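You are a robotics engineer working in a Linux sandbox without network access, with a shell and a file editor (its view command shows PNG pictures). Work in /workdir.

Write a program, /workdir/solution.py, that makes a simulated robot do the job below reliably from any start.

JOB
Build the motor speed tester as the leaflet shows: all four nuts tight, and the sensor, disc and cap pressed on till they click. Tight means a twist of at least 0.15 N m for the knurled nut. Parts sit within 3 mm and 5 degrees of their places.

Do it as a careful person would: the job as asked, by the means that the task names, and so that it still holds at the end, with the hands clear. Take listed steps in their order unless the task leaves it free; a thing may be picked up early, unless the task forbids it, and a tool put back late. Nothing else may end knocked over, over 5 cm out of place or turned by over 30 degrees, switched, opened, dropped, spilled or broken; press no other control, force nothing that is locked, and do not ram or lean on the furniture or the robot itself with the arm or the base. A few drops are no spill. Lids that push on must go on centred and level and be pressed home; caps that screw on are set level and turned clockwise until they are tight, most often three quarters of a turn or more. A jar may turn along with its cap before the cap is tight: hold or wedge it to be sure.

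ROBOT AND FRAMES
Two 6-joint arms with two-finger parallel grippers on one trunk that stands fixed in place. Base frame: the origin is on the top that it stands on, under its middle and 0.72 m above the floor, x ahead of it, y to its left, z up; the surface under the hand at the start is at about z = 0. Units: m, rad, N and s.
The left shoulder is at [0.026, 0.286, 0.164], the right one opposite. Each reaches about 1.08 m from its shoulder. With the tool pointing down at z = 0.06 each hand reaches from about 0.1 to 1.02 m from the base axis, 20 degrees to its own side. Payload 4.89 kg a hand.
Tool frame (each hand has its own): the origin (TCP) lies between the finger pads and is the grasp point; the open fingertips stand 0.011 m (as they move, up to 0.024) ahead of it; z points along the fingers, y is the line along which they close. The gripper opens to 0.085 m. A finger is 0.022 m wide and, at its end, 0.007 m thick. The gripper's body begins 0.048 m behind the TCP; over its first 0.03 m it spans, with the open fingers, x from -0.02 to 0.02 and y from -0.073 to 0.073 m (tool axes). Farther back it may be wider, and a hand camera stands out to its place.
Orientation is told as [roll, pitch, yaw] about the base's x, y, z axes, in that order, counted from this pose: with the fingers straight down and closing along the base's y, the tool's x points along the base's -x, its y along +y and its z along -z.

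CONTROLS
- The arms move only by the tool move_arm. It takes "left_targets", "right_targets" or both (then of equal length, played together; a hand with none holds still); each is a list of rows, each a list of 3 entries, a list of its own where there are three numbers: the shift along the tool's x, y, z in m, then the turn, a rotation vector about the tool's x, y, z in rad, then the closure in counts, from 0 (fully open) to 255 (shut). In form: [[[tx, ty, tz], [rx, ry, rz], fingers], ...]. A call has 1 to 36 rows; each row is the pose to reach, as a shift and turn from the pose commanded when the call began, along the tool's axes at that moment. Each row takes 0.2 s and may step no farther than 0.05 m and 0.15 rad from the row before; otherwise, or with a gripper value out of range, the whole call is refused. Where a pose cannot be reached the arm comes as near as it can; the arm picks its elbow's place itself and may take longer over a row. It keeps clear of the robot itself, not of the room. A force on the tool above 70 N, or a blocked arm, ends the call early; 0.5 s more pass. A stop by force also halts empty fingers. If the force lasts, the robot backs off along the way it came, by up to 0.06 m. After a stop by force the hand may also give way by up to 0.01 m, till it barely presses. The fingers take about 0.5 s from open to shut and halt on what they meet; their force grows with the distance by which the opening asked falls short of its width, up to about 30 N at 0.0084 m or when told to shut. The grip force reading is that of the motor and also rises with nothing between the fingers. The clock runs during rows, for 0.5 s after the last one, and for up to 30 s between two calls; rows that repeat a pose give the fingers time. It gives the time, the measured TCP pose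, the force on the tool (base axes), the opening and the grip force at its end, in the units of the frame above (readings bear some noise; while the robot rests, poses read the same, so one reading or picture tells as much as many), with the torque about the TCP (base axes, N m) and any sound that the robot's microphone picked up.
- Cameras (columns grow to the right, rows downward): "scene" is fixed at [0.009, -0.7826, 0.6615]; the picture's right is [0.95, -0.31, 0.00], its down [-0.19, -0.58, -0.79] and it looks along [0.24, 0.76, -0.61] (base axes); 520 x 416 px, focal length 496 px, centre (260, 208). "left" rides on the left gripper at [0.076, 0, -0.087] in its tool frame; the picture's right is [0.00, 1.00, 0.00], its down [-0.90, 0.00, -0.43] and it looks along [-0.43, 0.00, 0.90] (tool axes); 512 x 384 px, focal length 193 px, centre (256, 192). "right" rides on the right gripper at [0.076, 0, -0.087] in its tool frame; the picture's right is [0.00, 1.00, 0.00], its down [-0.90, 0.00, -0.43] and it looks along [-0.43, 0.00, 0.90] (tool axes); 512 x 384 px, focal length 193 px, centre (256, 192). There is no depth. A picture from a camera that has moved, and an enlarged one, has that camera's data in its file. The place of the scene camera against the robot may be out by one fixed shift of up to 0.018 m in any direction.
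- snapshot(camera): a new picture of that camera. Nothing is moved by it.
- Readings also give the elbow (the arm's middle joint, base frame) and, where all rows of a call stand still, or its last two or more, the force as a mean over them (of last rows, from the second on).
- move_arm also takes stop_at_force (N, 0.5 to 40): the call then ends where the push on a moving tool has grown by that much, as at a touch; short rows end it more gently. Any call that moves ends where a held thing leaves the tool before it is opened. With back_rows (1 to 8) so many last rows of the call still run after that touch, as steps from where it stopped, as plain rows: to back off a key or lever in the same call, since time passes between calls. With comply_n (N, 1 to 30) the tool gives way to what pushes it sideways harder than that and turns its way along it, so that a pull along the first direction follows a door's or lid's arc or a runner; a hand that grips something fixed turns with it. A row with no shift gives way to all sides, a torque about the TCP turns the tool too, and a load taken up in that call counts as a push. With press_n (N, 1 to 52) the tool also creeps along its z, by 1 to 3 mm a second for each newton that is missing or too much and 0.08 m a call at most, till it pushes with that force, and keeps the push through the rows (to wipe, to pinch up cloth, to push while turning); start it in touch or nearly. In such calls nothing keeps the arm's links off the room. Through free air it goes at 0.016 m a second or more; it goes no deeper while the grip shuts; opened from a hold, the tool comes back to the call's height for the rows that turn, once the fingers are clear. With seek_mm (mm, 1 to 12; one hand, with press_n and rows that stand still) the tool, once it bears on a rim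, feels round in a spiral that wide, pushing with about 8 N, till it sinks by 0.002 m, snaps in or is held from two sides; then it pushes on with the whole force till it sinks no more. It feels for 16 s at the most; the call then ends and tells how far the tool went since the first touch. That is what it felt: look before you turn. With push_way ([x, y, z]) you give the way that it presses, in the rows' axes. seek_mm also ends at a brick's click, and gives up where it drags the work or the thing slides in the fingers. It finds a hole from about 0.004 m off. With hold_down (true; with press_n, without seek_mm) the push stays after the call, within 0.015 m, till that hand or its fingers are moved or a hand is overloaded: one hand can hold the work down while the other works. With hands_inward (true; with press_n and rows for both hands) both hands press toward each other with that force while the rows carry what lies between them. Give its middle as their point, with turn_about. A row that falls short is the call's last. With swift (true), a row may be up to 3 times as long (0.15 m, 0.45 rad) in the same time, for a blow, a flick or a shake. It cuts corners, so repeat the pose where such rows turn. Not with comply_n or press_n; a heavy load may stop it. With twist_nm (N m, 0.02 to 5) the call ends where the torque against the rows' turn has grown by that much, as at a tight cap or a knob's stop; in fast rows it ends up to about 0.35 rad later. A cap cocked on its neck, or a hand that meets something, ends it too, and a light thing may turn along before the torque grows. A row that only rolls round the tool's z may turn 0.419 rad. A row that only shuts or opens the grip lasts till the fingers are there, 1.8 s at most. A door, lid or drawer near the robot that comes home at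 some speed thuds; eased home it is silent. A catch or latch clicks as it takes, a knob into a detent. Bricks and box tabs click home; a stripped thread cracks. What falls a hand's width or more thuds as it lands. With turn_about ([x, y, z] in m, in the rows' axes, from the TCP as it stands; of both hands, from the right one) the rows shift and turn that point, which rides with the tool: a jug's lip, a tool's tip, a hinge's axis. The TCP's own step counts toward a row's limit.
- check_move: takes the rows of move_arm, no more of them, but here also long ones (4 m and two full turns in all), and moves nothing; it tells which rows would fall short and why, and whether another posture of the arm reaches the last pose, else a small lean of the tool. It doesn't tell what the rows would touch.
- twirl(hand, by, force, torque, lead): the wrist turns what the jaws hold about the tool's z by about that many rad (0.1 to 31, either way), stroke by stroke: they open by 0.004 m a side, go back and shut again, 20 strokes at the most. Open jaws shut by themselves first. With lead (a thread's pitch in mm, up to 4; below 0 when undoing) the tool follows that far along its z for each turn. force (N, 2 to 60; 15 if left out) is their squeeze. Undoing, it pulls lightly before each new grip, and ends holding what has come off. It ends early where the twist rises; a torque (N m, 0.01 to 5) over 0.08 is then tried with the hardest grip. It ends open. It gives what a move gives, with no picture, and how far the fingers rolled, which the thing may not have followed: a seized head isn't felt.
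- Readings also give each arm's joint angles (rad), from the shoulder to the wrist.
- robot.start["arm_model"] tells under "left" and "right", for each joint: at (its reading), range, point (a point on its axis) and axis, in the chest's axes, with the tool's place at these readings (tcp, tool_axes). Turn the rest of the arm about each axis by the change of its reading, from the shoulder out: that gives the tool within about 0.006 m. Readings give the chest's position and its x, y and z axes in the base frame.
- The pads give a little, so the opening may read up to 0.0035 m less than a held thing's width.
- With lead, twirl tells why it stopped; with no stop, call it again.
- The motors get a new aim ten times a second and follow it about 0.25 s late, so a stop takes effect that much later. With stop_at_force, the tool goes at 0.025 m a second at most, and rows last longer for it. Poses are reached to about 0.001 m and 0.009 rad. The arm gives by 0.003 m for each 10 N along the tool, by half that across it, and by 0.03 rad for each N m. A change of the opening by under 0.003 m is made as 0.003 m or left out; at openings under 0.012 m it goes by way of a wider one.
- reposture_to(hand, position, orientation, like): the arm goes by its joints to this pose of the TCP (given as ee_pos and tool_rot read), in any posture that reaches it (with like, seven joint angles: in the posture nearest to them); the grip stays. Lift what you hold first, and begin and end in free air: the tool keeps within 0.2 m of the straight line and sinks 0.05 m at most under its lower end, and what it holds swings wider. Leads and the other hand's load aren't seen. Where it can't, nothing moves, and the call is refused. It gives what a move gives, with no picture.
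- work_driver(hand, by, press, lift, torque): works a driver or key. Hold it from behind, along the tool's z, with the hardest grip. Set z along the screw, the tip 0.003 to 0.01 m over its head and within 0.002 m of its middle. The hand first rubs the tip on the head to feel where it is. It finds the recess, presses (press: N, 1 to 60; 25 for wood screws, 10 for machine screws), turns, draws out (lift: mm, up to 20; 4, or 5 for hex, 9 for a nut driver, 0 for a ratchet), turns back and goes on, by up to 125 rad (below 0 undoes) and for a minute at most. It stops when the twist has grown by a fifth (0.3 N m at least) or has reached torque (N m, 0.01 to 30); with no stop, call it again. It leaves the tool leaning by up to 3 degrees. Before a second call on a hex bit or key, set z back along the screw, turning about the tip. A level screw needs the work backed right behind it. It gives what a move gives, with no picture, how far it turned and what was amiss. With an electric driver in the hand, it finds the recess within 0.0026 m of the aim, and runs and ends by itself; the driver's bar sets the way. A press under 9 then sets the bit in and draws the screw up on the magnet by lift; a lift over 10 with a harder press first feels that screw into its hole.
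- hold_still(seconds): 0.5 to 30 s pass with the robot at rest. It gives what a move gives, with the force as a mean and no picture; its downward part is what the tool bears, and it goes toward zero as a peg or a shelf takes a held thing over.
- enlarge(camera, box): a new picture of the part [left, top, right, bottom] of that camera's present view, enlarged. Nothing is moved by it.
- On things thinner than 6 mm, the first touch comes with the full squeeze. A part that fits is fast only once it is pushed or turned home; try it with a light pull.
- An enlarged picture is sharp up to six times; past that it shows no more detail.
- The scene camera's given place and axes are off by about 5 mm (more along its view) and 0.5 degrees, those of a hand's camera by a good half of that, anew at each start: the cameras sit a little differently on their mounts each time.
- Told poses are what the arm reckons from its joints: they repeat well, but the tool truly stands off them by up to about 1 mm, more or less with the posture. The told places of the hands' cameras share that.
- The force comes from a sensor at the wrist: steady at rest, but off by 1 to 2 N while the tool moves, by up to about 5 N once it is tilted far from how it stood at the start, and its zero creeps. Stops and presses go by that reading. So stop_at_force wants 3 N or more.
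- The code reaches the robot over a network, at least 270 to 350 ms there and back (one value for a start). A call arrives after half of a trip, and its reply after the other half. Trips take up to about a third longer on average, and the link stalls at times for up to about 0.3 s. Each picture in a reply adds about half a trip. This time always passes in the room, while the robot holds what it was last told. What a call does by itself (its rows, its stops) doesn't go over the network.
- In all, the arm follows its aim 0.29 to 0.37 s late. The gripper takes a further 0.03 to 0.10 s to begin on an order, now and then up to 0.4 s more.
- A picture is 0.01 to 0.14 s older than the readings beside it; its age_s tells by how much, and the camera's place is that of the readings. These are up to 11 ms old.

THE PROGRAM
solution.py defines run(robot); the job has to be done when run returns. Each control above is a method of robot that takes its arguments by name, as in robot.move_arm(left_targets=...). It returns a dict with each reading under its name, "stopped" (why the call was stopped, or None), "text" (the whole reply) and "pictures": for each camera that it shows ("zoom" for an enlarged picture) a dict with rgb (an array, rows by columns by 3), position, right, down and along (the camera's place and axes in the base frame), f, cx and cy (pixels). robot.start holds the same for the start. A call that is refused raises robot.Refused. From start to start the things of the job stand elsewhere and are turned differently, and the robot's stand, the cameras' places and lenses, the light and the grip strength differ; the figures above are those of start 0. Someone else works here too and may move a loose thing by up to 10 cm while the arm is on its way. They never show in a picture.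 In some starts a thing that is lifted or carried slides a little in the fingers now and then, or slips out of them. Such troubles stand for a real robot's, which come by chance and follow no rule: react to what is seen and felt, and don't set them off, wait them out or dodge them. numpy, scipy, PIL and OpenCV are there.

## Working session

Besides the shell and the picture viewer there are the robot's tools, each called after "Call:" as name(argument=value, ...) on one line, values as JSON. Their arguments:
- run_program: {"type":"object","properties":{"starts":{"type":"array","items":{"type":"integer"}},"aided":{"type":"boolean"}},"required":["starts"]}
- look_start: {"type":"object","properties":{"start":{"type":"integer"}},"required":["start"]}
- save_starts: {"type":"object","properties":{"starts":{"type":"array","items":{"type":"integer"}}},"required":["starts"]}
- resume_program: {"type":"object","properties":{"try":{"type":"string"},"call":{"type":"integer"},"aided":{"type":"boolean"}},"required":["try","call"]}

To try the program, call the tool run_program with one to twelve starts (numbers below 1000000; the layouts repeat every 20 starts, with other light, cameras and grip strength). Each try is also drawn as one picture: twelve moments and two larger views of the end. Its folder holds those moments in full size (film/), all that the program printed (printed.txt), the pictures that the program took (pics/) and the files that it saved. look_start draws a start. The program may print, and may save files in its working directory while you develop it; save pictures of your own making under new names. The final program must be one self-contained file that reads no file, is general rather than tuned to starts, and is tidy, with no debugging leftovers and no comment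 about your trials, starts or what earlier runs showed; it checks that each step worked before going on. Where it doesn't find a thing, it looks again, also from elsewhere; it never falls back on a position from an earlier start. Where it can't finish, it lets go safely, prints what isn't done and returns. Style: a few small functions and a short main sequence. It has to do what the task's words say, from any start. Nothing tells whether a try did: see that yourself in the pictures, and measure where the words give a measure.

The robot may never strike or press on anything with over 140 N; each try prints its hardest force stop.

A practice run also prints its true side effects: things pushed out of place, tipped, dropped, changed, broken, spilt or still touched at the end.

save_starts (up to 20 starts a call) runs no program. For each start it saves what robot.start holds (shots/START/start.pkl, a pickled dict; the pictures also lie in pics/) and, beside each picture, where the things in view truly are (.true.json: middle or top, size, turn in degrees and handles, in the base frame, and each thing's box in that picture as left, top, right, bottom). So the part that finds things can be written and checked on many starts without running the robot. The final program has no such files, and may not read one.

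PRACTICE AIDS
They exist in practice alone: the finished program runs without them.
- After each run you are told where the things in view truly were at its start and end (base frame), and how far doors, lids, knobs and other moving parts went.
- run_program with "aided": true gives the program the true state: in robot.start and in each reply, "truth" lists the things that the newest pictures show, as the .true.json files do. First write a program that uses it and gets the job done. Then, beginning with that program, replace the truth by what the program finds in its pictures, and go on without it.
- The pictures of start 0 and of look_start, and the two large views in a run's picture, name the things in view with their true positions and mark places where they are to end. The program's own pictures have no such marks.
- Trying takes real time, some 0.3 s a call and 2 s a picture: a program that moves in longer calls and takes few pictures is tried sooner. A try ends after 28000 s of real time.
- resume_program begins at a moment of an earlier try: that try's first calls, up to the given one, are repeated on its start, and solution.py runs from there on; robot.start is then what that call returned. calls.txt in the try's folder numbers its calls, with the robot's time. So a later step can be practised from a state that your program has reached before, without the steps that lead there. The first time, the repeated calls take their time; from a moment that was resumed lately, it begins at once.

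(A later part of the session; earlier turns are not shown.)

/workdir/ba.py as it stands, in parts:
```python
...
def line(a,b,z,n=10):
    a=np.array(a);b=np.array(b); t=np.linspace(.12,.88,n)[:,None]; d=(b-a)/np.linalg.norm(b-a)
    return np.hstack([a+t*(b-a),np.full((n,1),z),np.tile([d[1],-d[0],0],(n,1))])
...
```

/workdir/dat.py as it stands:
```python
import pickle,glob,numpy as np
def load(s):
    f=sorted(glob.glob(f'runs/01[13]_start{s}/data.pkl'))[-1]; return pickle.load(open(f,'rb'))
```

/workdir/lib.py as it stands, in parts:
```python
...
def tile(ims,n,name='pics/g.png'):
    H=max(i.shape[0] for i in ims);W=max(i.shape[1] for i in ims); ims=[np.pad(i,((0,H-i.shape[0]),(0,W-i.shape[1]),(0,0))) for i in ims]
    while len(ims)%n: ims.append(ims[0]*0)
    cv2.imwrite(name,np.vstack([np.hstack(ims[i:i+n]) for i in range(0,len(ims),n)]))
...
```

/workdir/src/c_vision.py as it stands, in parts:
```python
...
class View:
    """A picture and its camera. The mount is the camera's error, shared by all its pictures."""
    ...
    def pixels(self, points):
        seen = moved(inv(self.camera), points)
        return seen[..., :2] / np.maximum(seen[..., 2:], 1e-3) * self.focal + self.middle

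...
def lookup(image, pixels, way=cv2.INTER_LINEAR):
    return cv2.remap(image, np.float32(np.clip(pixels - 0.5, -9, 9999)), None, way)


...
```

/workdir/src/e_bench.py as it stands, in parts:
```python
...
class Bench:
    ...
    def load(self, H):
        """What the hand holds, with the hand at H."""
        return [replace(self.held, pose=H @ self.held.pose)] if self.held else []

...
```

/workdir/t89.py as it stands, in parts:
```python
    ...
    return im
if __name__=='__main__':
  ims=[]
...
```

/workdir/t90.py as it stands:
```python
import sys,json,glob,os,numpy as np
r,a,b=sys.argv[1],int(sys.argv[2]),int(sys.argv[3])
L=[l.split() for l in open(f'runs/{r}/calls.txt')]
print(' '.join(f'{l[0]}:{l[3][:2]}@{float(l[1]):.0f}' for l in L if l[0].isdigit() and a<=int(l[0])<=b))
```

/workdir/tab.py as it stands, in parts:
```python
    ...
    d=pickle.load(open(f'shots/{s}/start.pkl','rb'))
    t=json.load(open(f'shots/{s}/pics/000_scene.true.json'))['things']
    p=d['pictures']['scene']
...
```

View /workdir/runs/036_start277/film/07_952s.png

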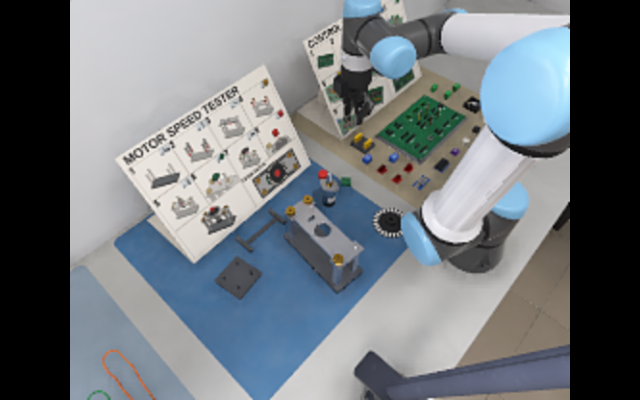

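```bash
cd /workdir && python3 t90.py 036_start277 120 225; python3 - <<'E'
import json,glob,numpy as np
for r,a,b in ('036_start277',125,225),('036_start274',205,300):
  print(r)
  for f in sorted(glob.glob(f'/workdir/runs/{r}/pics/*.json')):
    n=int(f.split('/')[-1][:3])
    if a<=n<=b and 'scene' not in f:
        j=json.load(open(f)); print(f.split('/')[-1][:-5],np.round(j['position'],3).tolist(),end='; ')
  print()
E
```

```text
120:mo@248 121:mo@250 122:mo@252 123:mo@254 124:mo@256 125:mo@260 126:en@260 127:en@261 128:mo@263 129:mo@264 130:mo@267 131:mo@276 132:mo@277 133:mo@279 134:mo@282 135:mo@285 136:en@285 137:mo@288 138:en@288 139:mo@294 140:mo@295 141:en@295 142:mo@297 143:mo@300 144:mo@301 145:mo@303 146:mo@305 147:mo@307 148:mo@309 149:mo@312 150:mo@317 151:sn@317 152:mo@320 153:sn@321 154:mo@325 155:sn@325 156:mo@328 157:sn@329 158:mo@333 159:sn@334 160:mo@337 161:sn@338 162:mo@344 163:en@344 164:mo@349 165:en@349 166:mo@354 167:en@354 168:mo@357 169:en@358 170:mo@360 171:en@360 172:mo@363 173:en@363 174:mo@365 175:en@365 176:mo@373 177:mo@374 178:en@375 179:mo@376 180:mo@379 181:mo@380 182:mo@382 183:mo@384 184:mo@388 185:en@388 186:en@389 187:mo@391 188:mo@392 189:tw@453 190:mo@454 191:tw@514 192:mo@516 193:tw@548 194:mo@550 195:mo@553 196:mo@556 197:en@556 198:en@557 199:mo@559 200:en@560 201:mo@566 202:mo@568 203:en@568 204:mo@570 205:mo@572 206:mo@574 207:mo@576 208:mo@577 209:mo@582 210:en@582 211:en@583 212:mo@584 213:mo@586 214:tw@648 215:mo@649 216:tw@709 217:mo@711 218:tw@744 219:mo@745 220:mo@749 221:mo@751 222:en@751 223:en@752 224:mo@755 225:en@755
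036_start277
125_zoom [0.224, -0.246, 0.324]; 132_zoom [0.217, -0.179, 0.259]; 133_zoom [0.217, -0.179, 0.259]; 135_zoom [0.294, -0.165, 0.335]; 136_zoom [0.294, -0.165, 0.335]; 138_zoom [0.294, -0.165, 0.335]; 139_zoom [0.294, -0.165, 0.335]; 140_zoom [0.294, -0.165, 0.335]; 142_zoom [0.176, 0.014, 0.259]; 145_zoom [0.192, -0.042, 0.152]; 153_zoom [0.247, -0.061, 0.257]; 154_zoom [0.246, -0.061, 0.257]; 165_zoom [0.296, -0.165, 0.32]; 167_zoom [0.175, 0.006, 0.26]; 171_zoom [0.187, -0.049, 0.159]; 182_right [0.268, 0.184, 0.379]; 184_right [0.467, 0.184, 0.38]; 186_right [0.467, -0.106, 0.379]; 188_right [0.268, -0.107, 0.38]; 191_right [0.467, -0.396, 0.38]; 193_right [0.267, -0.396, 0.38]; 195_zoom [0.295, -0.164, 0.32]; 197_zoom [0.382, -0.143, 0.265]; 200_zoom [0.368, -0.171, 0.265]; 202_zoom [0.159, -0.04, 0.259]; 204_zoom [0.159, 0.077, 0.26]; 206_zoom [0.169, 0.14, 0.259]; 208_zoom [0.238, 0.1, 0.26]; 212_zoom [0.197, 0.068, 0.159]; 219_zoom [0.326, -0.169, 0.264]; 220_zoom [0.326, -0.169, 0.264]; 
036_start274
212_zoom [0.305, 0.371, 0.264]; 213_zoom [0.305, 0.371, 0.264]; 227_zoom [0.361, 0.399, 0.265]; 228_zoom [0.361, 0.398, 0.265]; 230_zoom [0.318, 0.709, 0.259]; 233_zoom [0.253, 0.752, 0.159]; 241_zoom [0.255, 0.374, 0.265]; 242_zoom [0.255, 0.374, 0.265]; 256_zoom [0.311, 0.401, 0.266]; 257_zoom [0.311, 0.401, 0.266]; 259_zoom [0.21, 0.53, 0.259]; 262_zoom [0.18, 0.526, 0.176]; 273_zoom [0.262, 0.597, 0.259]; 277_zoom [0.269, 0.544, 0.159]; 288_left [0.267, 0.231, 0.38]; 290_left [0.467, 0.231, 0.379]; 292_left [0.467, 0.521, 0.38]; 294_left [0.267, 0.52, 0.379]; 297_left [0.466, 0.811, 0.379]; 299_left [0.266, 0.81, 0.379]; 
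```

```bash
cd /workdir && python3 - <<'E'
import cv2,numpy as np
from lib import tile
d='runs/036_start277/pics/'
ims=[]
for n in '167_zoom 171_zoom 182_right 184_right 186_right 188_right 191_right 193_right 202_zoom 204_zoom 206_zoom 208_zoom'.split():
    im=cv2.imread(d+n+'.png'); im=cv2.resize(im,(512,int(512*im.shape[0]/im.shape[1])))[:400]; cv2.putText(im,n,(3,14),0,.5,(0,255,255),1); ims.append(im)
tile(ims,3)
E
```

```text
(no output)
```

View /workdir/pics/g.png

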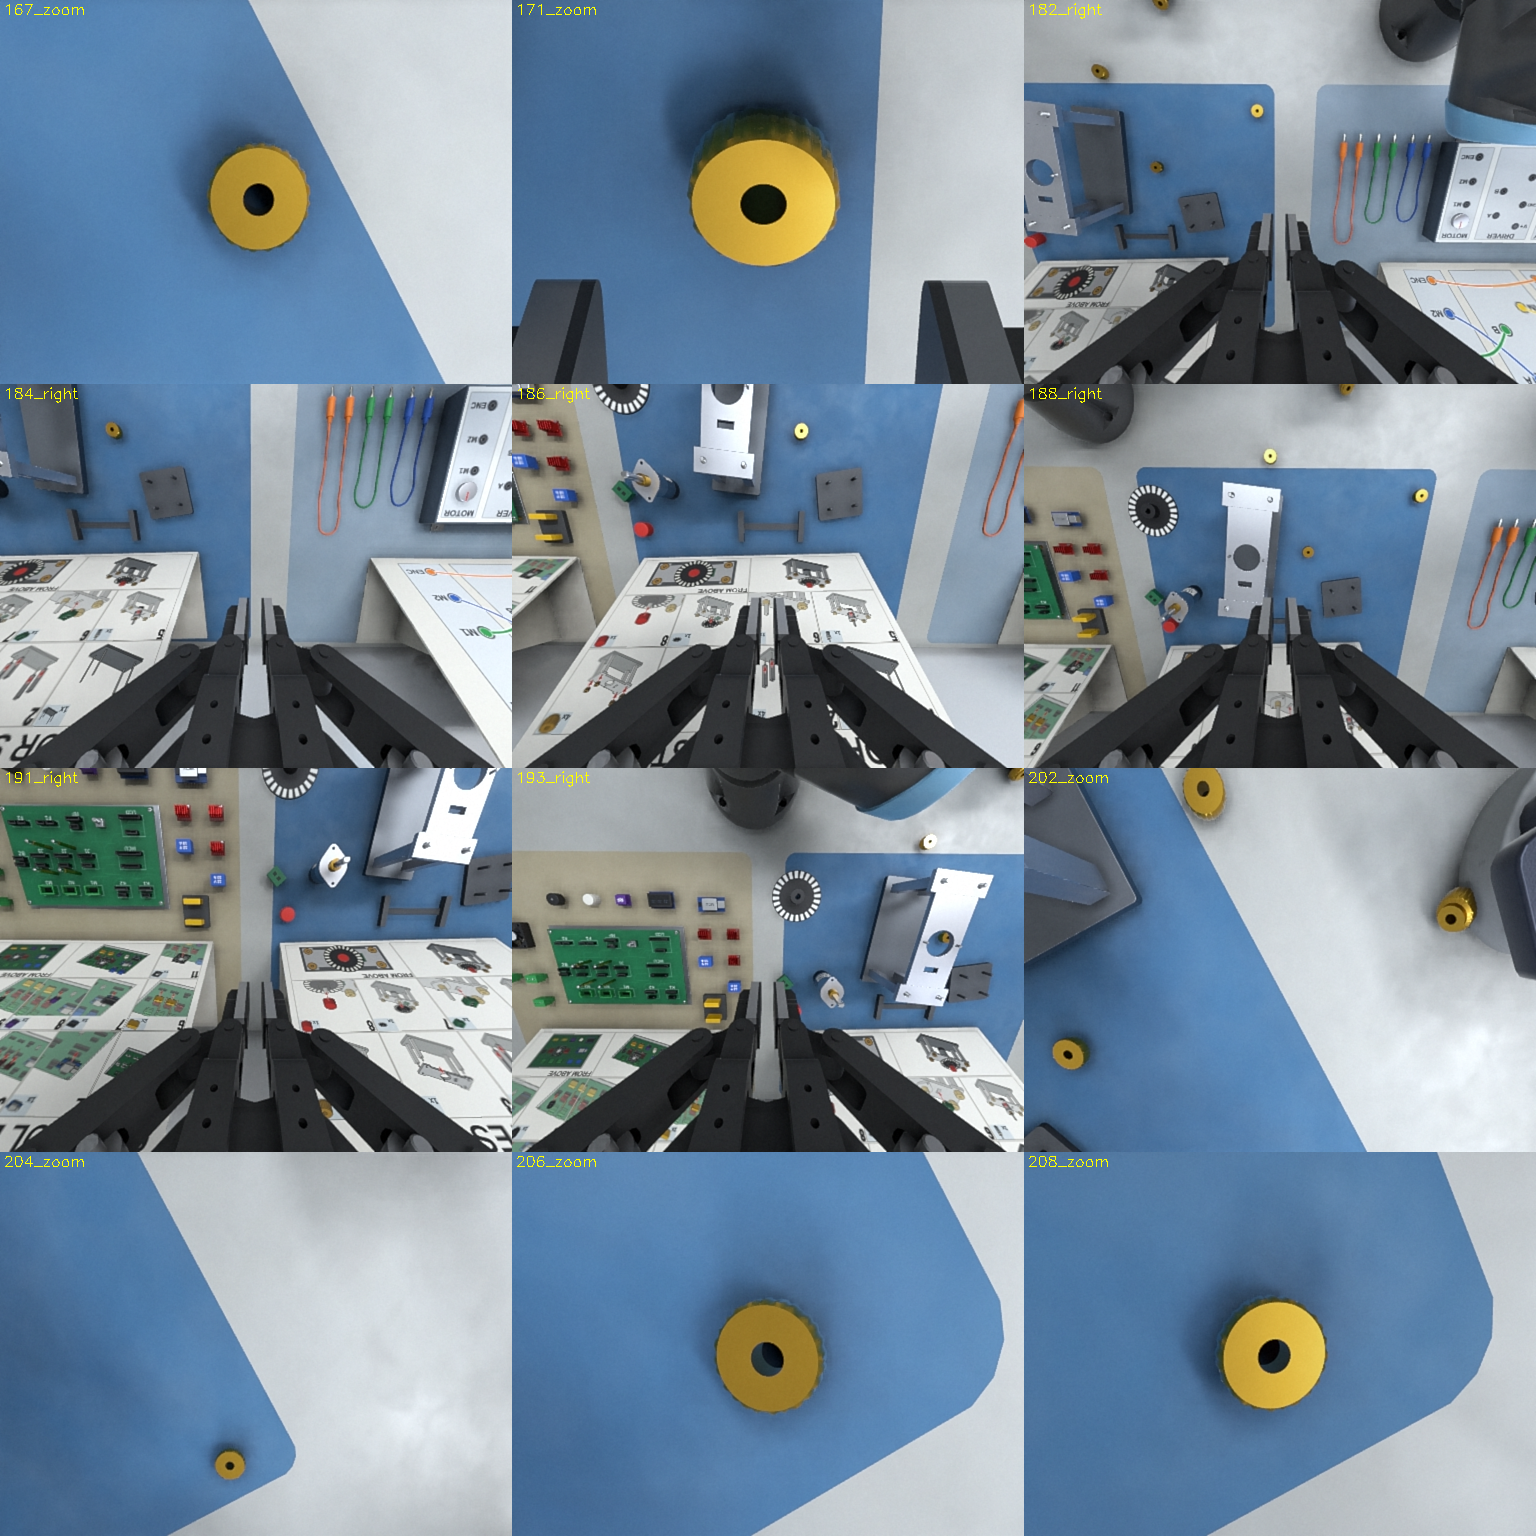

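```bash
cd /workdir && cat src/a_geom.py && sed -n 1,224p src/b_shapes.py
```

```text
"""Build the motor speed tester: posts, top plate, nuts, motor, sensor, disc and cap.

One arm does the work while the other stands aside. Every part is found by laying its known
outline over the hand camera's pictures, is measured again in the fingers, and is then set
down by feel. Poses are 4 x 4 matrices in the base frame. A part's origin is the middle of
its foot; the hand's is the TCP, with z pointing up the fingers and y along their closing.
"""
import re
from contextlib import suppress
from dataclasses import dataclass, field, replace
from functools import cache, partial
from itertools import chain, product

import cv2
import numpy as np
from scipy.spatial import ConvexHull
from scipy.spatial.transform import Rotation

PI = np.pi


class Failed(Exception):
    """A step did not work."""


class OutOfReach(Failed):
    """A move was not begun, because there is no clear way for it."""


# ---------------------------------------------------------------- poses

def pose(x=0.0, y=0.0, z=0.0, yaw=0.0, pitch=0.0, roll=0.0):
    T = np.eye(4)
    T[:3, :3] = Rotation.from_euler("xyz", [roll, pitch, yaw]).as_matrix()
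    T[:3, 3] = x, y, z
    return T


def nudge(step):
    """The pose made of a shift (first three) and a rotation vector (last three)."""
    T = np.eye(4)
    T[:3, :3] = cv2.Rodrigues(np.array(step[3:6], float))[0]
    T[:3, 3] = step[:3]
    return T


def step_to(A, B):
    """The shift and rotation vector from pose A to pose B, in the axes of A."""
    T = inv(A) @ B
    return np.r_[T[:3, 3], Rotation.from_matrix(T[:3, :3]).as_rotvec()]


def inv(T):
    return np.linalg.inv(T)


def moved(T, points):
    return np.asarray(points) @ T[:3, :3].T + T[:3, 3]


def raised(T, dz):
    return pose(z=dz) @ T


def yaw_of(T):
    return np.arctan2(T[1, 0] - T[0, 1], T[0, 0] + T[1, 1])


def tilt_of(T):
    return np.arccos(np.clip(T[2, 2], -1, 1))


def wrap(angle, period=2 * PI):
    return (angle + period / 2) % period - period / 2


def apart(A, B):
    """The level distance between two poses."""
    return np.hypot(*(A[:2, 3] - B[:2, 3]))


# ---------------------------------------------------------------- shapes (drawn in mm)

def ring(radius, x=0, y=0, sides=32):
    angles = np.linspace(0, 2 * PI, sides, endpoint=False)
    return [x, y] + radius / np.cos(PI / sides) * np.c_[np.cos(angles), np.sin(angles)]


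def oblong(half_x, half_y, x=0, y=0):
    return [x, y] + np.array([(-1, -1), (1, -1), (1, 1), (-1, 1)]) * [half_x, half_y]


def wrapped(*outlines):
    points = np.vstack(outlines)
    return points[ConvexHull(points).vertices]


def rim(outline, z):
    return np.c_[outline, np.full(len(outline), z)]


def prism(outline, low, high):
    return np.r_[rim(outline, low), rim(outline, high)]


def frame(outline, low, high):
    """All the edges of a prism."""
    return [rim(outline, low), rim(outline, high)] + [prism([corner], low, high) for corner in outline]


def barrel(radius, low, high):
    """The rims of a cylinder, and its flanks as they show when it lies on its side."""
    return frame(ring(radius), low, high)[:2] + [prism([(0, y)], low, high) for y in (-radius, radius)]


def dotted(loops, spacing):
    """Points along the given closed outlines, and the outline's direction at each."""
    points, ways = [np.zeros((0, 3))], [np.zeros((0, 3))]
    for a, b in [line for loop in loops for line in zip(loop, np.roll(loop, -1, 0))]:
        length = np.linalg.norm(b - a)
        count = max(1, round(length / spacing))
        points.append(np.linspace(a, b, 2 * count + 1)[1::2])
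        ways.append(np.tile((b - a) / length, (count, 1)))
    return np.vstack(points) / 1000, np.vstack(ways)


class Shape:
    """Convex blocks that fill a thing, and the closed outlines that a picture shows of it.

    The outlines repeat after a turn by the period. The key is the detail that does not.
    The tint is a strong hue and the height at which it shows. Of a smooth thing only the silhouette counts.
    A long thing may rest on something with one end, and then rolls and leans by up to the angles given.
    """

    def __init__(self, name, blocks, outlines=(), spacing=3, period=0.0, key=(), tint=None,
                 smooth=False, leans=(0, 0)):
        self.name, self.period, self.tint, self.smooth = name, period, tint, smooth
        self.upright, self.lie, self.kinds = self, pose(), [self]
        hulls = [ConvexHull(block) for block in blocks]
        self.blocks = [hull.points[hull.vertices] / 1000 for hull in hulls]
        self.walls = [np.unique(hull.equations.round(5), axis=0) / [1, 1, 1, 1000] for hull in hulls]
        facets = np.vstack([hull.points[hull.simplices] for hull in hulls])
        skin = np.vstack([dotted(facets, 5)[0], *self.blocks])
        self.skin = skin[np.unique((skin / 0.003).round(), axis=0, return_index=True)[1]]
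        self.radius = np.hypot(*skin[:, :2].T).max()
        self.height = skin[:, 2].max()
        self.play = (0.006, 0.006, 0.012 * any(leans), *leans, min(period / 2, 0.006 / self.radius))
        self.edges, self.ways = dotted(outlines, spacing)
        self.key = dotted(key, 0.5)

    def distance(self, points):
        """How far points (in the shape's own axes) lie outside it, at the least."""
        return np.min([(points @ w[:, :3].T + w[:, 3]).max(-1) for w in self.walls], axis=0)


@dataclass(eq=False)
class Thing:
    shape: Shape
    pose: np.ndarray
    score: float = 0.0
    pivot: np.ndarray = field(default_factory=pose)

    def lowest(self):
        return moved(self.pose, self.shape.skin)[:, 2].min()

    def gap(self, other):
        rough = apart(self.pose, other.pose) - self.shape.radius - other.shape.radius
        if rough > 0.03 + 0.2 * (tilt_of(self.pose) + tilt_of(other.pose)):
            return 0.03
        T = inv(self.pose) @ other.pose
        return min(0.03, self.shape.distance(moved(T, other.shape.skin)).min(),
                   other.shape.distance(moved(inv(T), self.shape.skin)).min())

    def hides(self, points, eye):
        """Which of the points this thing hides from the eye."""
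        points, eye = moved(inv(self.pose), points), moved(inv(self.pose), eye)
        hidden = np.zeros(len(points), bool)
        for walls in self.shape.walls:
            start = points @ walls[:, :3].T + walls[:, 3] + 0.0003
            rise = (eye - points) @ walls[:, :3].T + 1e-12
            enter = np.where(rise < 0, -start / rise, 0).max(1)
            leave = np.where(rise > 0, -start / rise, 1).min(1)
            hidden |= (np.maximum(enter, 0) < leave) & (leave < 1)
        return hidden


class Fallen(Shape):
    """A part as it lies after a fall: spun about its axis, then tilted toward x, both in degrees.

    Its origin is on the table, under the point of its axis that is the given way up from its foot.
    Tipped back by a quarter turn at the most, it takes the shape given first.
    """

    def __init__(self, tipped, spin, tilt, way_up, outlines, key=(), period=2 * PI, leans=(0, 0)):
        part = tipped.upright
        lie = pose(pitch=np.radians(tilt)) @ pose(z=-way_up / 1000, yaw=np.radians(spin))
        lie = raised(lie, -Thing(part, lie).lowest())
        blocks = [1000 * moved(lie, block) for block in part.blocks]
        outlines, key = ([1000 * moved(lie, loop / 1000) for loop in loops] for loops in (outlines, key))
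        tint = part.tint and (part.tint[0], 0.02)
        spacing = 3 if any(leans) else 1.5
        super().__init__(part.name, blocks, outlines, spacing, period, key, tint, leans=leans)
        shown = ~Thing(self, pose()).hides(self.edges, np.array([0, 0, 0.3]))
        self.edges, self.ways = self.edges[shown], self.ways[shown]
        self.upright, self.lie, self.tipped = part, lie, tipped
        part.kinds.append(self)


def gap(these, those):
    return min([a.gap(b) for a in these for b in those], default=0.03)


def stripe(index):
    angles = (index + 0.75) * PI / 12 + np.array([-1, -1, 1, 1]) * 0.0675
    return np.c_[np.cos(angles), np.sin(angles)] * np.array([33, 44.25, 44.25, 33])[:, None]


STUDS = [(x, y) for x in (-80, 80) for y in (-25, 25)]
PEGS = [(x, y) for x in (-22, 22) for y in (-22, 22)]
PLATE_RIM = np.array([(94, 37), (66, 37), (66, 29), (-66, 29), (-66, 37), (-94, 37)])
FLANGE = wrapped(ring(19.9), ring(5.3, 0, 23.5, 16), ring(5.3, 0, -23.5, 16))

BASE = Shape("base",
             [prism(oblong(100, 42), 0, 13)] + [prism(ring(3, *p, 8), 13, 119) for p in STUDS],
             [rim(oblong(99.9, 41.9), 13)] + [rim(ring(2, *p, 12), 120) for p in STUDS],
             spacing=5, period=PI)
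POST = Shape("post", [prism(oblong(7.5, 7.5), 0, 90)],
             [rim(oblong(7.35, 7.35), 90), rim(ring(3.75, sides=16), 90)], spacing=1.5, period=PI / 2)
BOARD = Shape("peg board", [prism(oblong(40, 40), 0, 8), prism(oblong(25, 25), 8, 26)],
              [rim(oblong(40, 40), 8)], period=PI / 2)
PLATE = Shape("top plate",
              [prism(oblong(66, 29), 0, 8), prism(oblong(14, 37, 80), 0, 8),
               prism(oblong(14, 37, -80), 0, 8), prism(oblong(2, 26), 8, 15)],
              [rim(np.r_[PLATE_RIM, -PLATE_RIM], 8), rim(ring(19), 8)]
              + [rim(ring(3.55, *p, 12), 8) for p in STUDS],
              spacing=4, period=PI, key=[rim(oblong(4.3, 10.3, -39), 8)], leans=(0.03, 0.1))
NUT = Shape("nut", [prism(ring(8), 0, 3.5), prism(ring(11), 3.5, 14)],
            [rim(ring(10.25), 14), rim(ring(3.3, sides=16), 14)], tint=(47, 0.014))
MOTOR = Shape("motor",
              [prism(ring(17), 0, 46), prism(ring(18), 46, 69), prism(FLANGE, 69, 74),
               prism(ring(7.75, sides=12), 74, 86), prism(ring(5, sides=12), 86, 117)],
              [rim(FLANGE, 74.2), rim(ring(2.4, 0, 23.5, 12), 74.2), rim(ring(2.4, 0, -23.5, 12), 74.2),
               rim(ring(7.85, sides=24), 86.2)], period=PI,
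              key=[rim([(-3.8, 3), (3.8, 3)], 117.6)], tint=(42, 0.08))
SENSOR = Shape("sensor", [prism(oblong(11, 14), 7, 19), prism(oblong(4, 10), 0, 7)],
               [rim(oblong(11, 14), 19), rim(oblong(3, 3, 0, 5), 20), rim(oblong(3, 3, 0, -5), 20)],
               spacing=2, period=PI, tint=(145, 0.019))
DISC = Shape("disc", [prism(ring(46, sides=24), 0, 3.7), prism(ring(12.5, sides=16), 3.7, 18)],
             [rim(stripe(k), 3.7) for k in range(24)], spacing=6, period=PI / 12,
             key=[rim([(-3.8, 3.45), (3.8, 3.45)], 18), rim(np.minimum(ring(5.35), [9, 3.45]), 18)])
CAP = Shape("cap", [prism(ring(12.9), 0.5, 18.3)], [rim(ring(12.9), 18.3), rim(ring(12.9), 0.5)],
            tint=(0, 0.018), smooth=True)

POST_DOWN = Fallen(POST, 0, 90, 45, [np.array([(-7.5, y, 45 + z) for y, z in oblong(7.4, 45)])],
                   period=PI, leans=(0.06, 0.2))
MOTOR_EDGES = (barrel(17, 0, 16) + barrel(17, 16, 46)[2:] + barrel(17.8, 46, 69)
               + barrel(20, 69, 74)[:2] + barrel(7.75, 74, 86) + barrel(5, 86, 116.5)[1:])
MOTOR_DOWN = Fallen(MOTOR, 0, 88, 80, MOTOR_EDGES, leans=(0, 0.15))
NUT_LEANING = Fallen(NUT, 0, 49, 8.5, barrel(10.5, 3.7, 14) + [rim(ring(3.3, sides=16), 14)])
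NUT_DOWN = Fallen(NUT, 0, 90, 8.5, barrel(10.8, 3.7, 14) + barrel(7.9, 0, 3.2))
NUT_OVER = Fallen(NUT_DOWN, 0, 180, 0, [rim(ring(10.8), 5), rim(ring(3.3, sides=16), 0)],
                  [rim(ring(9.2), 2.5)], period=0)
CAP_DOWN = Fallen(CAP, 0, 90, 9.5, barrel(12.9, 0.1, 18.9) + [rim(ring(13), 15.5)])
CAP_OVER = Fallen(CAP_DOWN, 0, 180, 0, [rim(ring(12.9), 0.5), rim(ring(5.2), 0.5)],
                  [rim(ring(4, 5), 0.5)], period=0)
SENSOR_EDGES = (frame(oblong(11, 14), 7, 19) + frame(oblong(4, 10), 1, 7)
                + [rim(oblong(3, 3, 0, y), 20) for y in (-5, 5)])
SENSOR_LEANING, SENSOR_DOWN, SENSOR_STEEP, SENSOR_ON_END = (
    Fallen(SENSOR, spin, tilt, 13, SENSOR_EDGES) for spin, tilt in ((0, 40), (0, 90), (90, 54), (90, 90)))
SENSOR_OVER = Fallen(SENSOR_DOWN, 0, 180, 13, SENSOR_EDGES, period=PI)
OVERTURNED = {NUT: NUT_OVER, CAP: CAP_OVER}  # their outlines are much like those of the upright parts

PATCH = Shape("table", [prism(oblong(90, 90), 0, 1)], [rim(oblong(90, 90), 0)], spacing=90)
LEAFLET = Shape("leaflet",
                [np.r_[rim(oblong(97, 204, 97), 0), rim(oblong(21, 204, 173), 265)]],
                [np.array([(0, -210, 0), (0, 210, 0), (152, 210, 265), (152, -210, 265)])], spacing=10)
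WALL = Shape("wall", [prism(oblong(100, 1000, 300), 0, 700)])  # seen from a leaflet's foot
TRUNK = Shape("trunk", [np.r_[prism(oblong(80, 55, -30), 0, 140), rim(oblong(80, 55, -130), 600)]])
COLUMN = Shape("arm's foot", [prism(ring(76, sides=16), 0, 25), prism(ring(62, sides=16), 25, 235)])
HOUSING = Shape("arm's shoulder",
                [np.r_[prism(ring(66, sides=12), 0, 165), prism(ring(35, sides=12), 0, 205)]])
UPPER_ARM = Shape("upper arm", [prism(ring(52, sides=8), z, z + 100) for z in range(0, 400, 100)])


def tip_length(opening):
    """How far the fingertips stand ahead of the TCP."""
    return 0.057 * np.sqrt(1 - (opening / 0.114 - 0.104) ** 2) - 0.0329


@cache
def gripper(opening):
    """The hand's shape at an opening given in mm."""
    w, tip = opening / 2, -1000 * tip_length(opening / 1000)
    finger = [[(11, w, tip), (11, w + 7.5, tip), (11, w + 13, tip + 7), (11, w + 13, tip + 38),
               (11, w, tip + 38)],
              [(14, w + 8, tip + 20), (14, w + 14, tip + 20), (20, w + 34, tip + 45), (20, w, tip + 38),
               (20, 63 + w / 3, 65 + w * 0.7), (20, 30, 105), (20, 12, 60)]]
    blocks = [np.r_[np.multiply(part, [1, side, 1]), np.multiply(part, [-1, side, 1])]
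              for part in finger for side in (-1, 1)]
    return Shape("hand", blocks + [
        prism(oblong(20, 30), 49, 103), prism(oblong(37, 30), 75, 103),
        prism(ring(46, sides=12), 103, 300),
        prism(oblong(13, 18, 43), 85, 125), prism(oblong(31, 14, -68), 84, 120)])
```

```bash
cd /workdir && cat > t91.py <<'E'
from lib import *
import json
def rpic(r,n):
    f=glob.glob(f'/workdir/runs/{r}/pics/{n}*.json')[0]; j=json.load(open(f)); j['rgb']=cv2.imread(f[:-4]+'png')[...,::-1].copy(); return j
def ground(p,u,v,z=0):
    d=np.array(p['along'])+np.array(p['right'])*(u-p['cx'])/p['f']+np.array(p['down'])*(v-p['cy'])/p['f']
    return np.array(p['position'])+d*(z-p['position'][2])/d[2]
def ortho(p,xs,ys,c=.002):
    X,Y=np.meshgrid(np.arange(xs[1],xs[0],-c),np.arange(ys[1],ys[0],-c),indexing='ij')
    v=View(p,np.zeros(6)); im=np.uint8(lookup(np.float32(p['rgb']),v.pixels(np.dstack([X,Y,0*X]))))[...,::-1].copy()
    for x in np.arange(-.3,.8,.1):
        r=int((xs[1]-x)/c); cv2.line(im,(0,r),(12,r),(0,0,255)); cv2.putText(im,'%.1f'%x,(14,r+4),0,.4,(0,0,255))
    for y in np.arange(-1.2,1.3,.1):
        k=int((ys[1]-y)/c); cv2.line(im,(k,0),(k,8),(0,0,255)); cv2.putText(im,'%.1f'%y,(k-10,20),0,.35,(0,0,255))
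    return im
if __name__=='__main__':
    p=rpic('036_start277','202_zoom'); s=p['rgb'].shape[1]/512; print(p['rgb'].shape, ground(p,431*s,143*s,.008), ground(p,412*s,100*s,0.0),ground(p,500*s,0*s,0.0))
    ims=[ortho(rpic(r,'000_scene'),(-.3,.8),y) for r,y in (('036_start277',(-.9,.6)),('036_start274',(-.2,1.3)),('036_start276',(-.9,.6)),('036_start279',(-.2,1.3)))]
    tile(ims,2)
E
python3 t91.py
```

```text
(384, 512, 3) [ 0.0583 -0.0029  0.008 ] [ 0.0577 -0.0289  0.    ] [ 0.0015 -0.0485  0.    ]
```

View /workdir/pics/g.png

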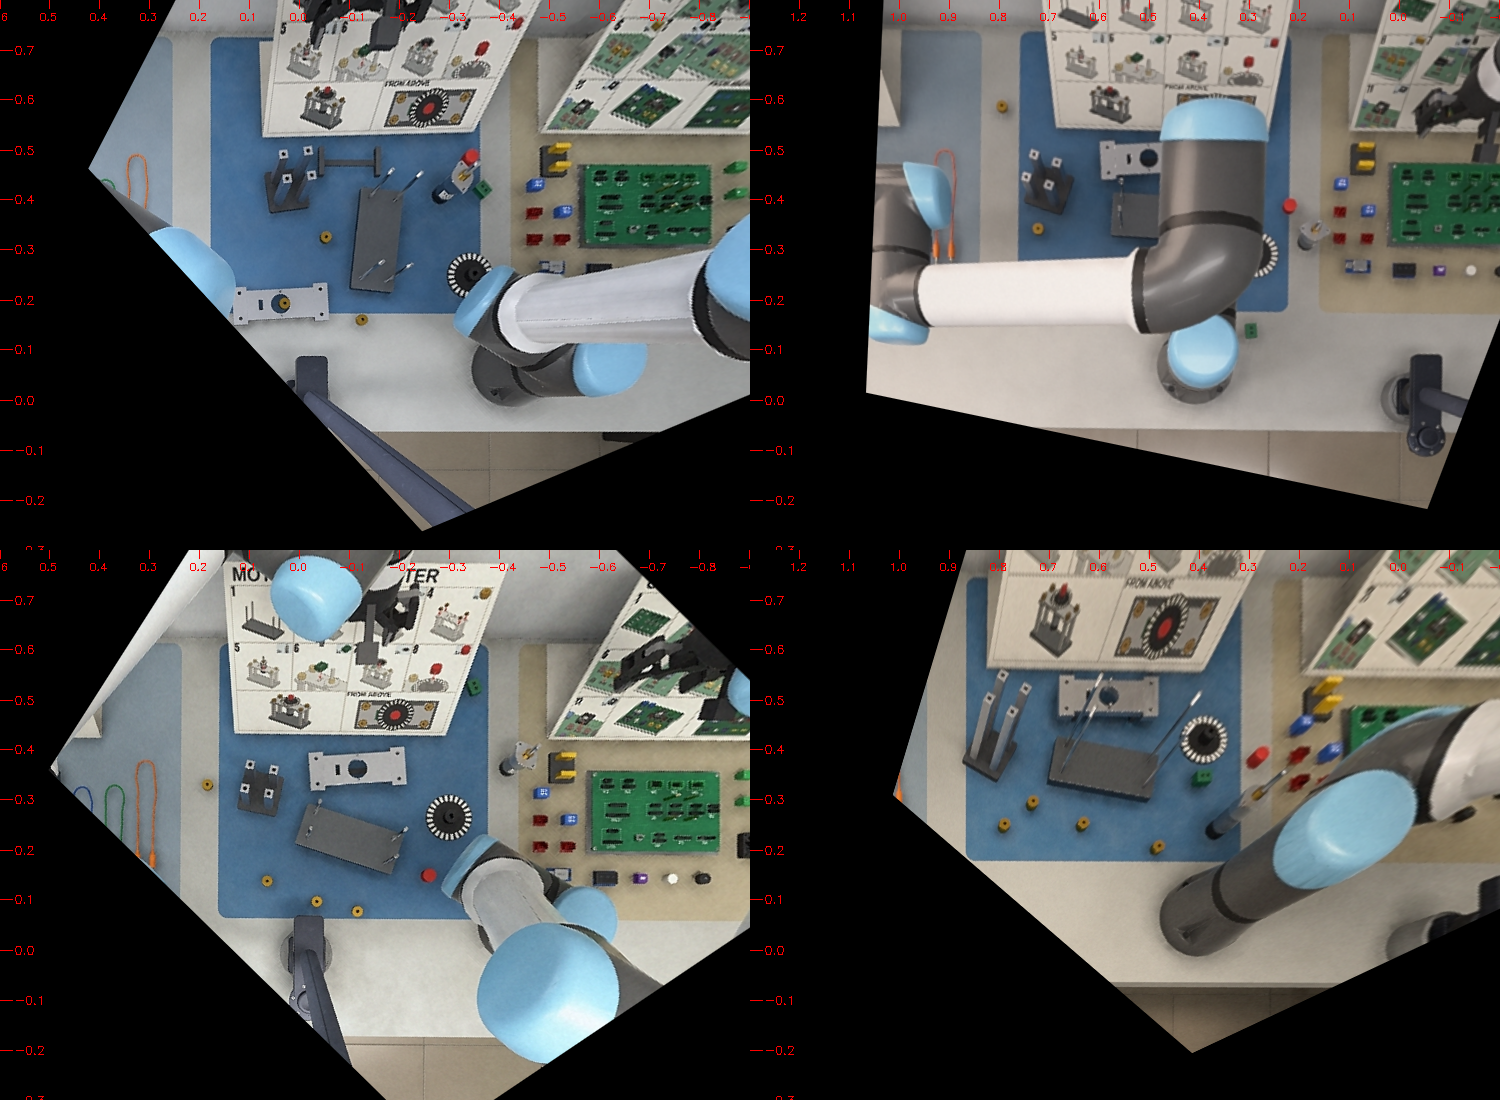

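```bash
cd /workdir; cat x_trunk.py; cat x_fall2.py; cat t83.py | head -30; ls runs/033_start257 runs/032_start234 | grep -v pics | tr '\n' ' '; grep -h STEP runs/033_start257/log.txt runs/032_start234/log.txt
```

```text
--
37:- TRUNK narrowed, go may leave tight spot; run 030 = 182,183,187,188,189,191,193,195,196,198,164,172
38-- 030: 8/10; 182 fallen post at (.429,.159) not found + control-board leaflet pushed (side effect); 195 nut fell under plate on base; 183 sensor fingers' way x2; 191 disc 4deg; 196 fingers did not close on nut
def run(robot):
    b=Bench(robot); arm=b.arm; b.idle.stand_aside(); arm.travel(sum(arm.way(pose(.35,0,.2),.3),[]))
    for lean in 0,.5,.9:
      for z in .03,.12,.25:
        out=[]
        for y in -.15,-.075,0,.075,.15:
            path=[pose(.35,y,z,PI,lean)@pose(yaw=0)]+[pose(x,y,z,PI,lean) for x in np.arange(.33,-.1,-.015)]
            # keep the wrist's roll moderate: same lean, hand turned half round
            path=[P@pose(yaw=PI) for P in path]
            t=robot.check_move(**arm.rows(path))['text']
            m=re.search(r'row (\d+): ([^;)]*)',t)
            out.append((y,round(path[int(m[1])-1][0,3],3),m[2][-12:]) if m else (y,None))
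        print(lean,z,out)
    print(t)
ATTEMPTS=3
_NM={POST:'square post',NUT:'knurled nut',SENSOR:'speed sensor',CAP:'shaft cap',MOTOR:'test motor',DISC:'striped disc',PLATE:'top plate'}
def _tr(shape): return [(t['centre'],t['tilt']) for t in _R[0].truth if t['name']==_NM[shape]]
_P0={POST:.2,PLATE:.25,NUT:.6}; _DROP=[None]; _DONE=[]; _DICE=[None]
def tighten(bench,step): bench.arm.hear(bench.robot.twirl(hand=bench.arm.side,by=3,torque=.25,lead=1.0))
def turned_posts(bench): return []
_travel=Arm.travel
def _trav(s,path):
    if _DROP[0] is None: return _travel(s,path)
    shape,_DROP[0]=_DROP[0],None
    k=int(_DICE[0].integers(1,len(path)+1)); k0=max(0,k-20); s.follow(path[:k0])
    part=(path+path[-1:]*3)[k0:k+3]; rows=s.rows(part); w=s.read('opening')+.012
    for row in rows[s.side+'_targets'][k-k0:]: row[2]=int(255*(1-min(w,.085)/.085))
    s.opening=min(w,.085); r=s.robot.move_arm(**rows); s.reply=r; s.aim=s.hand
    _R[0].note('DROPPED',shape.name,f'{k}/{len(path)}',s.hand[:3,3].round(3)); _B[0].held=None; raise Failed('let fall')
Arm.travel=_trav
_lu=line_up; _B=[None]
def line_up(bench,step):
    if step not in _DONE:
        _DONE.append(step)
        if _DICE[0].random()<_P0.get(step.shape,.7): _DROP[0]=step.shape
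    return _lu(bench,step)
def _run(robot):
    bench,todo,begun,mishaps=Bench(robot),list(STEPS),[],0; _B[0]=bench
    _DICE[0]=np.random.default_rng(int(robot.start['pictures']['scene']['rgb'].sum())%99991)
    while todo and len(begun)<50:
        try:
            get_ready(bench,todo[0],mishaps)
            if mishaps: robot.note('LANDED',todo[0].shape.name,_tr(todo[0].shape),'changes',[(P[:2,3]*1000).round().tolist() for P in bench.changes])
            if not begun and not bench.held: gather(bench)
            begun.append(todo[0]); fit(bench,todo[0],again=begun.count(todo[0])>1)
            robot.note('FITTED',todo[0].shape.name,mishaps); todo,mishaps=todo[1:],0
        except (Failed,robot.Refused) as e:
            _DROP[0]=None; robot.note('ERR',todo[0].shape.name,e); mishaps+=1
            if mishaps>ATTEMPTS:
                lost=todo.pop(0).shape; robot.note('LOST',lost.name); mishaps=1
                if lost is PLATE: break
                if lost in(MOTOR,DISC): todo=[s for s in todo if s.shape is SENSOR]
    withdraw(bench)
_confirm=confirm
def confirm(bench,step,foot):
    if step.shape is not NUT: return _confirm(bench,step,foot)
    bench.tester.append(Thing(NUT,raised(seats(bench,step)[0],.004))); bench.arm.sounds.clear()
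import sys,zlib,io,importlib.util,os,re,glob
sys.path.insert(0,'/workdir'); os.chdir('/tmp')
import solution as S, numpy as np
def load(run,n):
    return S._U(io.BytesIO(zlib.decompress(open(f'/workdir/runs/{run}/state_{n}.z','rb').read()))).load()
if __name__=='__main__':
    b=load('033_start247',238); a=b.arm; print(a.shoulder,b.middle)
    for H in S.pose(.6105,.2294,.2692,1.309),S.pose(.609,.2267,.2789,1.309,-.01),S.pose(.6114,.2293,.2328,1.309),S.pose(.6113,.2297,.173,1.309),S.pose(.54,.265,.029),S.pose(.54,.265,.149):
        p=a.posture(H); 
        wrist=S.moved(H,[0,0,.242])-a.shoulder; r=np.sqrt(np.hypot(*wrist[:2])**2-.134**2)-.1
        print(np.hypot(r,wrist[2]).round(4),p and p[:3],a.reaches(H))
runs/032_start234: calls.txt film film.png fits.pkl log.txt printed.txt solution.py state_106.z state_134.z state_154.z state_178.z state_225.z state_264.z state_295.z state_320.z state_340.z state_363.z state_385.z state_42.z state_64.z state_84.z  runs/033_start257: calls.txt film film.png fits.pkl log.txt printed.txt solution.py state_112.z state_135.z state_160.z state_185.z state_210.z state_241.z state_26.z state_261.z state_282.z state_319.z state_46.z state_66.z state_86.z ## STEP 1 post after call 26 t 63.8
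## STEP 2 post after call 46 t 111.9
## STEP 3 post after call 66 t 152.6
## STEP 4 post after call 86 t 192.9
## STEP 5 top plate after call 112 t 236.9
## STEP 6 nut after call 135 t 298.1
## STEP 7 nut after call 160 t 496.8
## STEP 8 nut after call 185 t 700.7
## STEP 9 nut after call 210 t 904.0
## STEP 10 motor after call 241 t 1116.0
## STEP 11 sensor after call 261 t 1154.7
## STEP 12 disc after call 282 t 1192.0
## STEP 13 cap after call 319 t 1266.9
## STEP 1 post after call 42 t 110.5
## STEP 2 post after call 64 t 158.6
## STEP 3 post after call 84 t 198.9
## STEP 4 post after call 106 t 249.6
## STEP 5 top plate after call 134 t 303.1
## STEP 6 nut after call 154 t 343.3
## STEP 6 nut after call 178 t 397.5
## STEP 7 nut after call 225 t 659.5
## STEP 8 nut after call 264 t 893.2
## STEP 9 nut after call 295 t 1106.8
## STEP 10 motor after call 320 t 1309.6
## STEP 11 sensor after call 340 t 1352.2
## STEP 12 disc after call 363 t 1401.8
## STEP 13 cap after call 385 t 1445.4
```

```bash
cd /workdir && python3 - <<'E'
from t91 import *
ims=[]
for r in '036_start277','036_start274':
  for f in sorted(glob.glob(f'runs/{r}/pics/*zoom.json')):
    n=f.split('/')[-1][:-5]; j=json.load(open(f))
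    if int(n[:3])>250 and j['position'][0]<0.17: print(r,n,np.round(j['position'],3))
E
```

```text
036_start277 266_zoom [ 0.139 -0.143  0.259]
036_start277 269_zoom [ 0.079 -0.126  0.159]
036_start277 316_zoom [ 0.139 -0.143  0.259]
036_start277 318_zoom [ 0.159 -0.172  0.259]
036_start277 321_zoom [ 0.138 -0.143  0.259]
036_start277 323_zoom [ 0.159 -0.04   0.259]
036_start277 325_zoom [0.159 0.076 0.259]
036_start277 327_zoom [0.083 0.015 0.26 ]
036_start277 389_zoom [ 0.16  -0.042  0.259]
036_start277 391_zoom [0.083 0.013 0.26 ]
036_start277 393_zoom [0.16  0.078 0.259]
036_start277 414_zoom [0.076 0.008 0.259]
036_start277 416_zoom [0.076 0.008 0.26 ]
036_start277 418_zoom [0.076 0.008 0.26 ]
036_start277 420_zoom [0.077 0.009 0.259]
036_start277 443_zoom [0.16  0.077 0.26 ]
036_start277 445_zoom [0.083 0.012 0.259]
036_start277 447_zoom [ 0.159 -0.042  0.259]
036_start277 482_zoom [0.076 0.007 0.26 ]
036_start277 484_zoom [0.077 0.008 0.259]
036_start277 486_zoom [0.076 0.008 0.26 ]
036_start277 488_zoom [0.077 0.008 0.26 ]
036_start277 511_zoom [0.16  0.076 0.259]
036_start277 513_zoom [0.089 0.008 0.259]
036_start277 515_zoom [ 0.159 -0.042  0.26 ]
036_start277 593_zoom [ 0.158 -0.04   0.259]
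036_start277 597_zoom [0.088 0.008 0.26 ]
036_start277 599_zoom [0.159 0.076 0.259]
036_start277 618_zoom [0.075 0.008 0.259]
036_start277 620_zoom [0.076 0.009 0.26 ]
036_start277 622_zoom [0.076 0.008 0.26 ]
036_start277 624_zoom [0.076 0.009 0.26 ]
036_start277 646_zoom [0.159 0.076 0.259]
036_start277 649_zoom [0.083 0.013 0.26 ]
036_start277 651_zoom [ 0.159 -0.042  0.259]
036_start277 683_zoom [0.076 0.008 0.26 ]
036_start277 685_zoom [0.076 0.01  0.259]
036_start277 687_zoom [0.076 0.008 0.259]
036_start277 689_zoom [0.076 0.009 0.259]
036_start277 712_zoom [0.16  0.076 0.26 ]
036_start277 714_zoom [0.085 0.013 0.26 ]
036_start277 716_zoom [ 0.159 -0.044  0.259]
036_start274 429_zoom [0.167 0.166 0.26 ]
036_start274 493_zoom [0.169 0.169 0.259]
036_start274 557_zoom [0.167 0.166 0.259]
036_start274 565_zoom [0.139 0.28  0.259]
036_start274 567_zoom [0.152 0.34  0.259]
036_start274 631_zoom [0.169 0.167 0.259]
036_start274 695_zoom [0.167 0.167 0.259]
036_start274 754_zoom [0.167 0.167 0.259]
```

```bash
cd /workdir && python3 - <<'E'
import cv2,numpy as np
from lib import tile
d='runs/036_start277/pics/'
ims=[]
for n in '323_zoom 327_zoom 414_zoom 418_zoom 445_zoom 513_zoom'.split():
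    im=cv2.imread(d+n+'.png'); im=cv2.resize(im,(512,int(512*im.shape[0]/im.shape[1])))[:400]; cv2.putText(im,n,(3,14),0,.5,(0,255,255),1); ims.append(im)
tile(ims,3)
E
```

```text
(no output)
```

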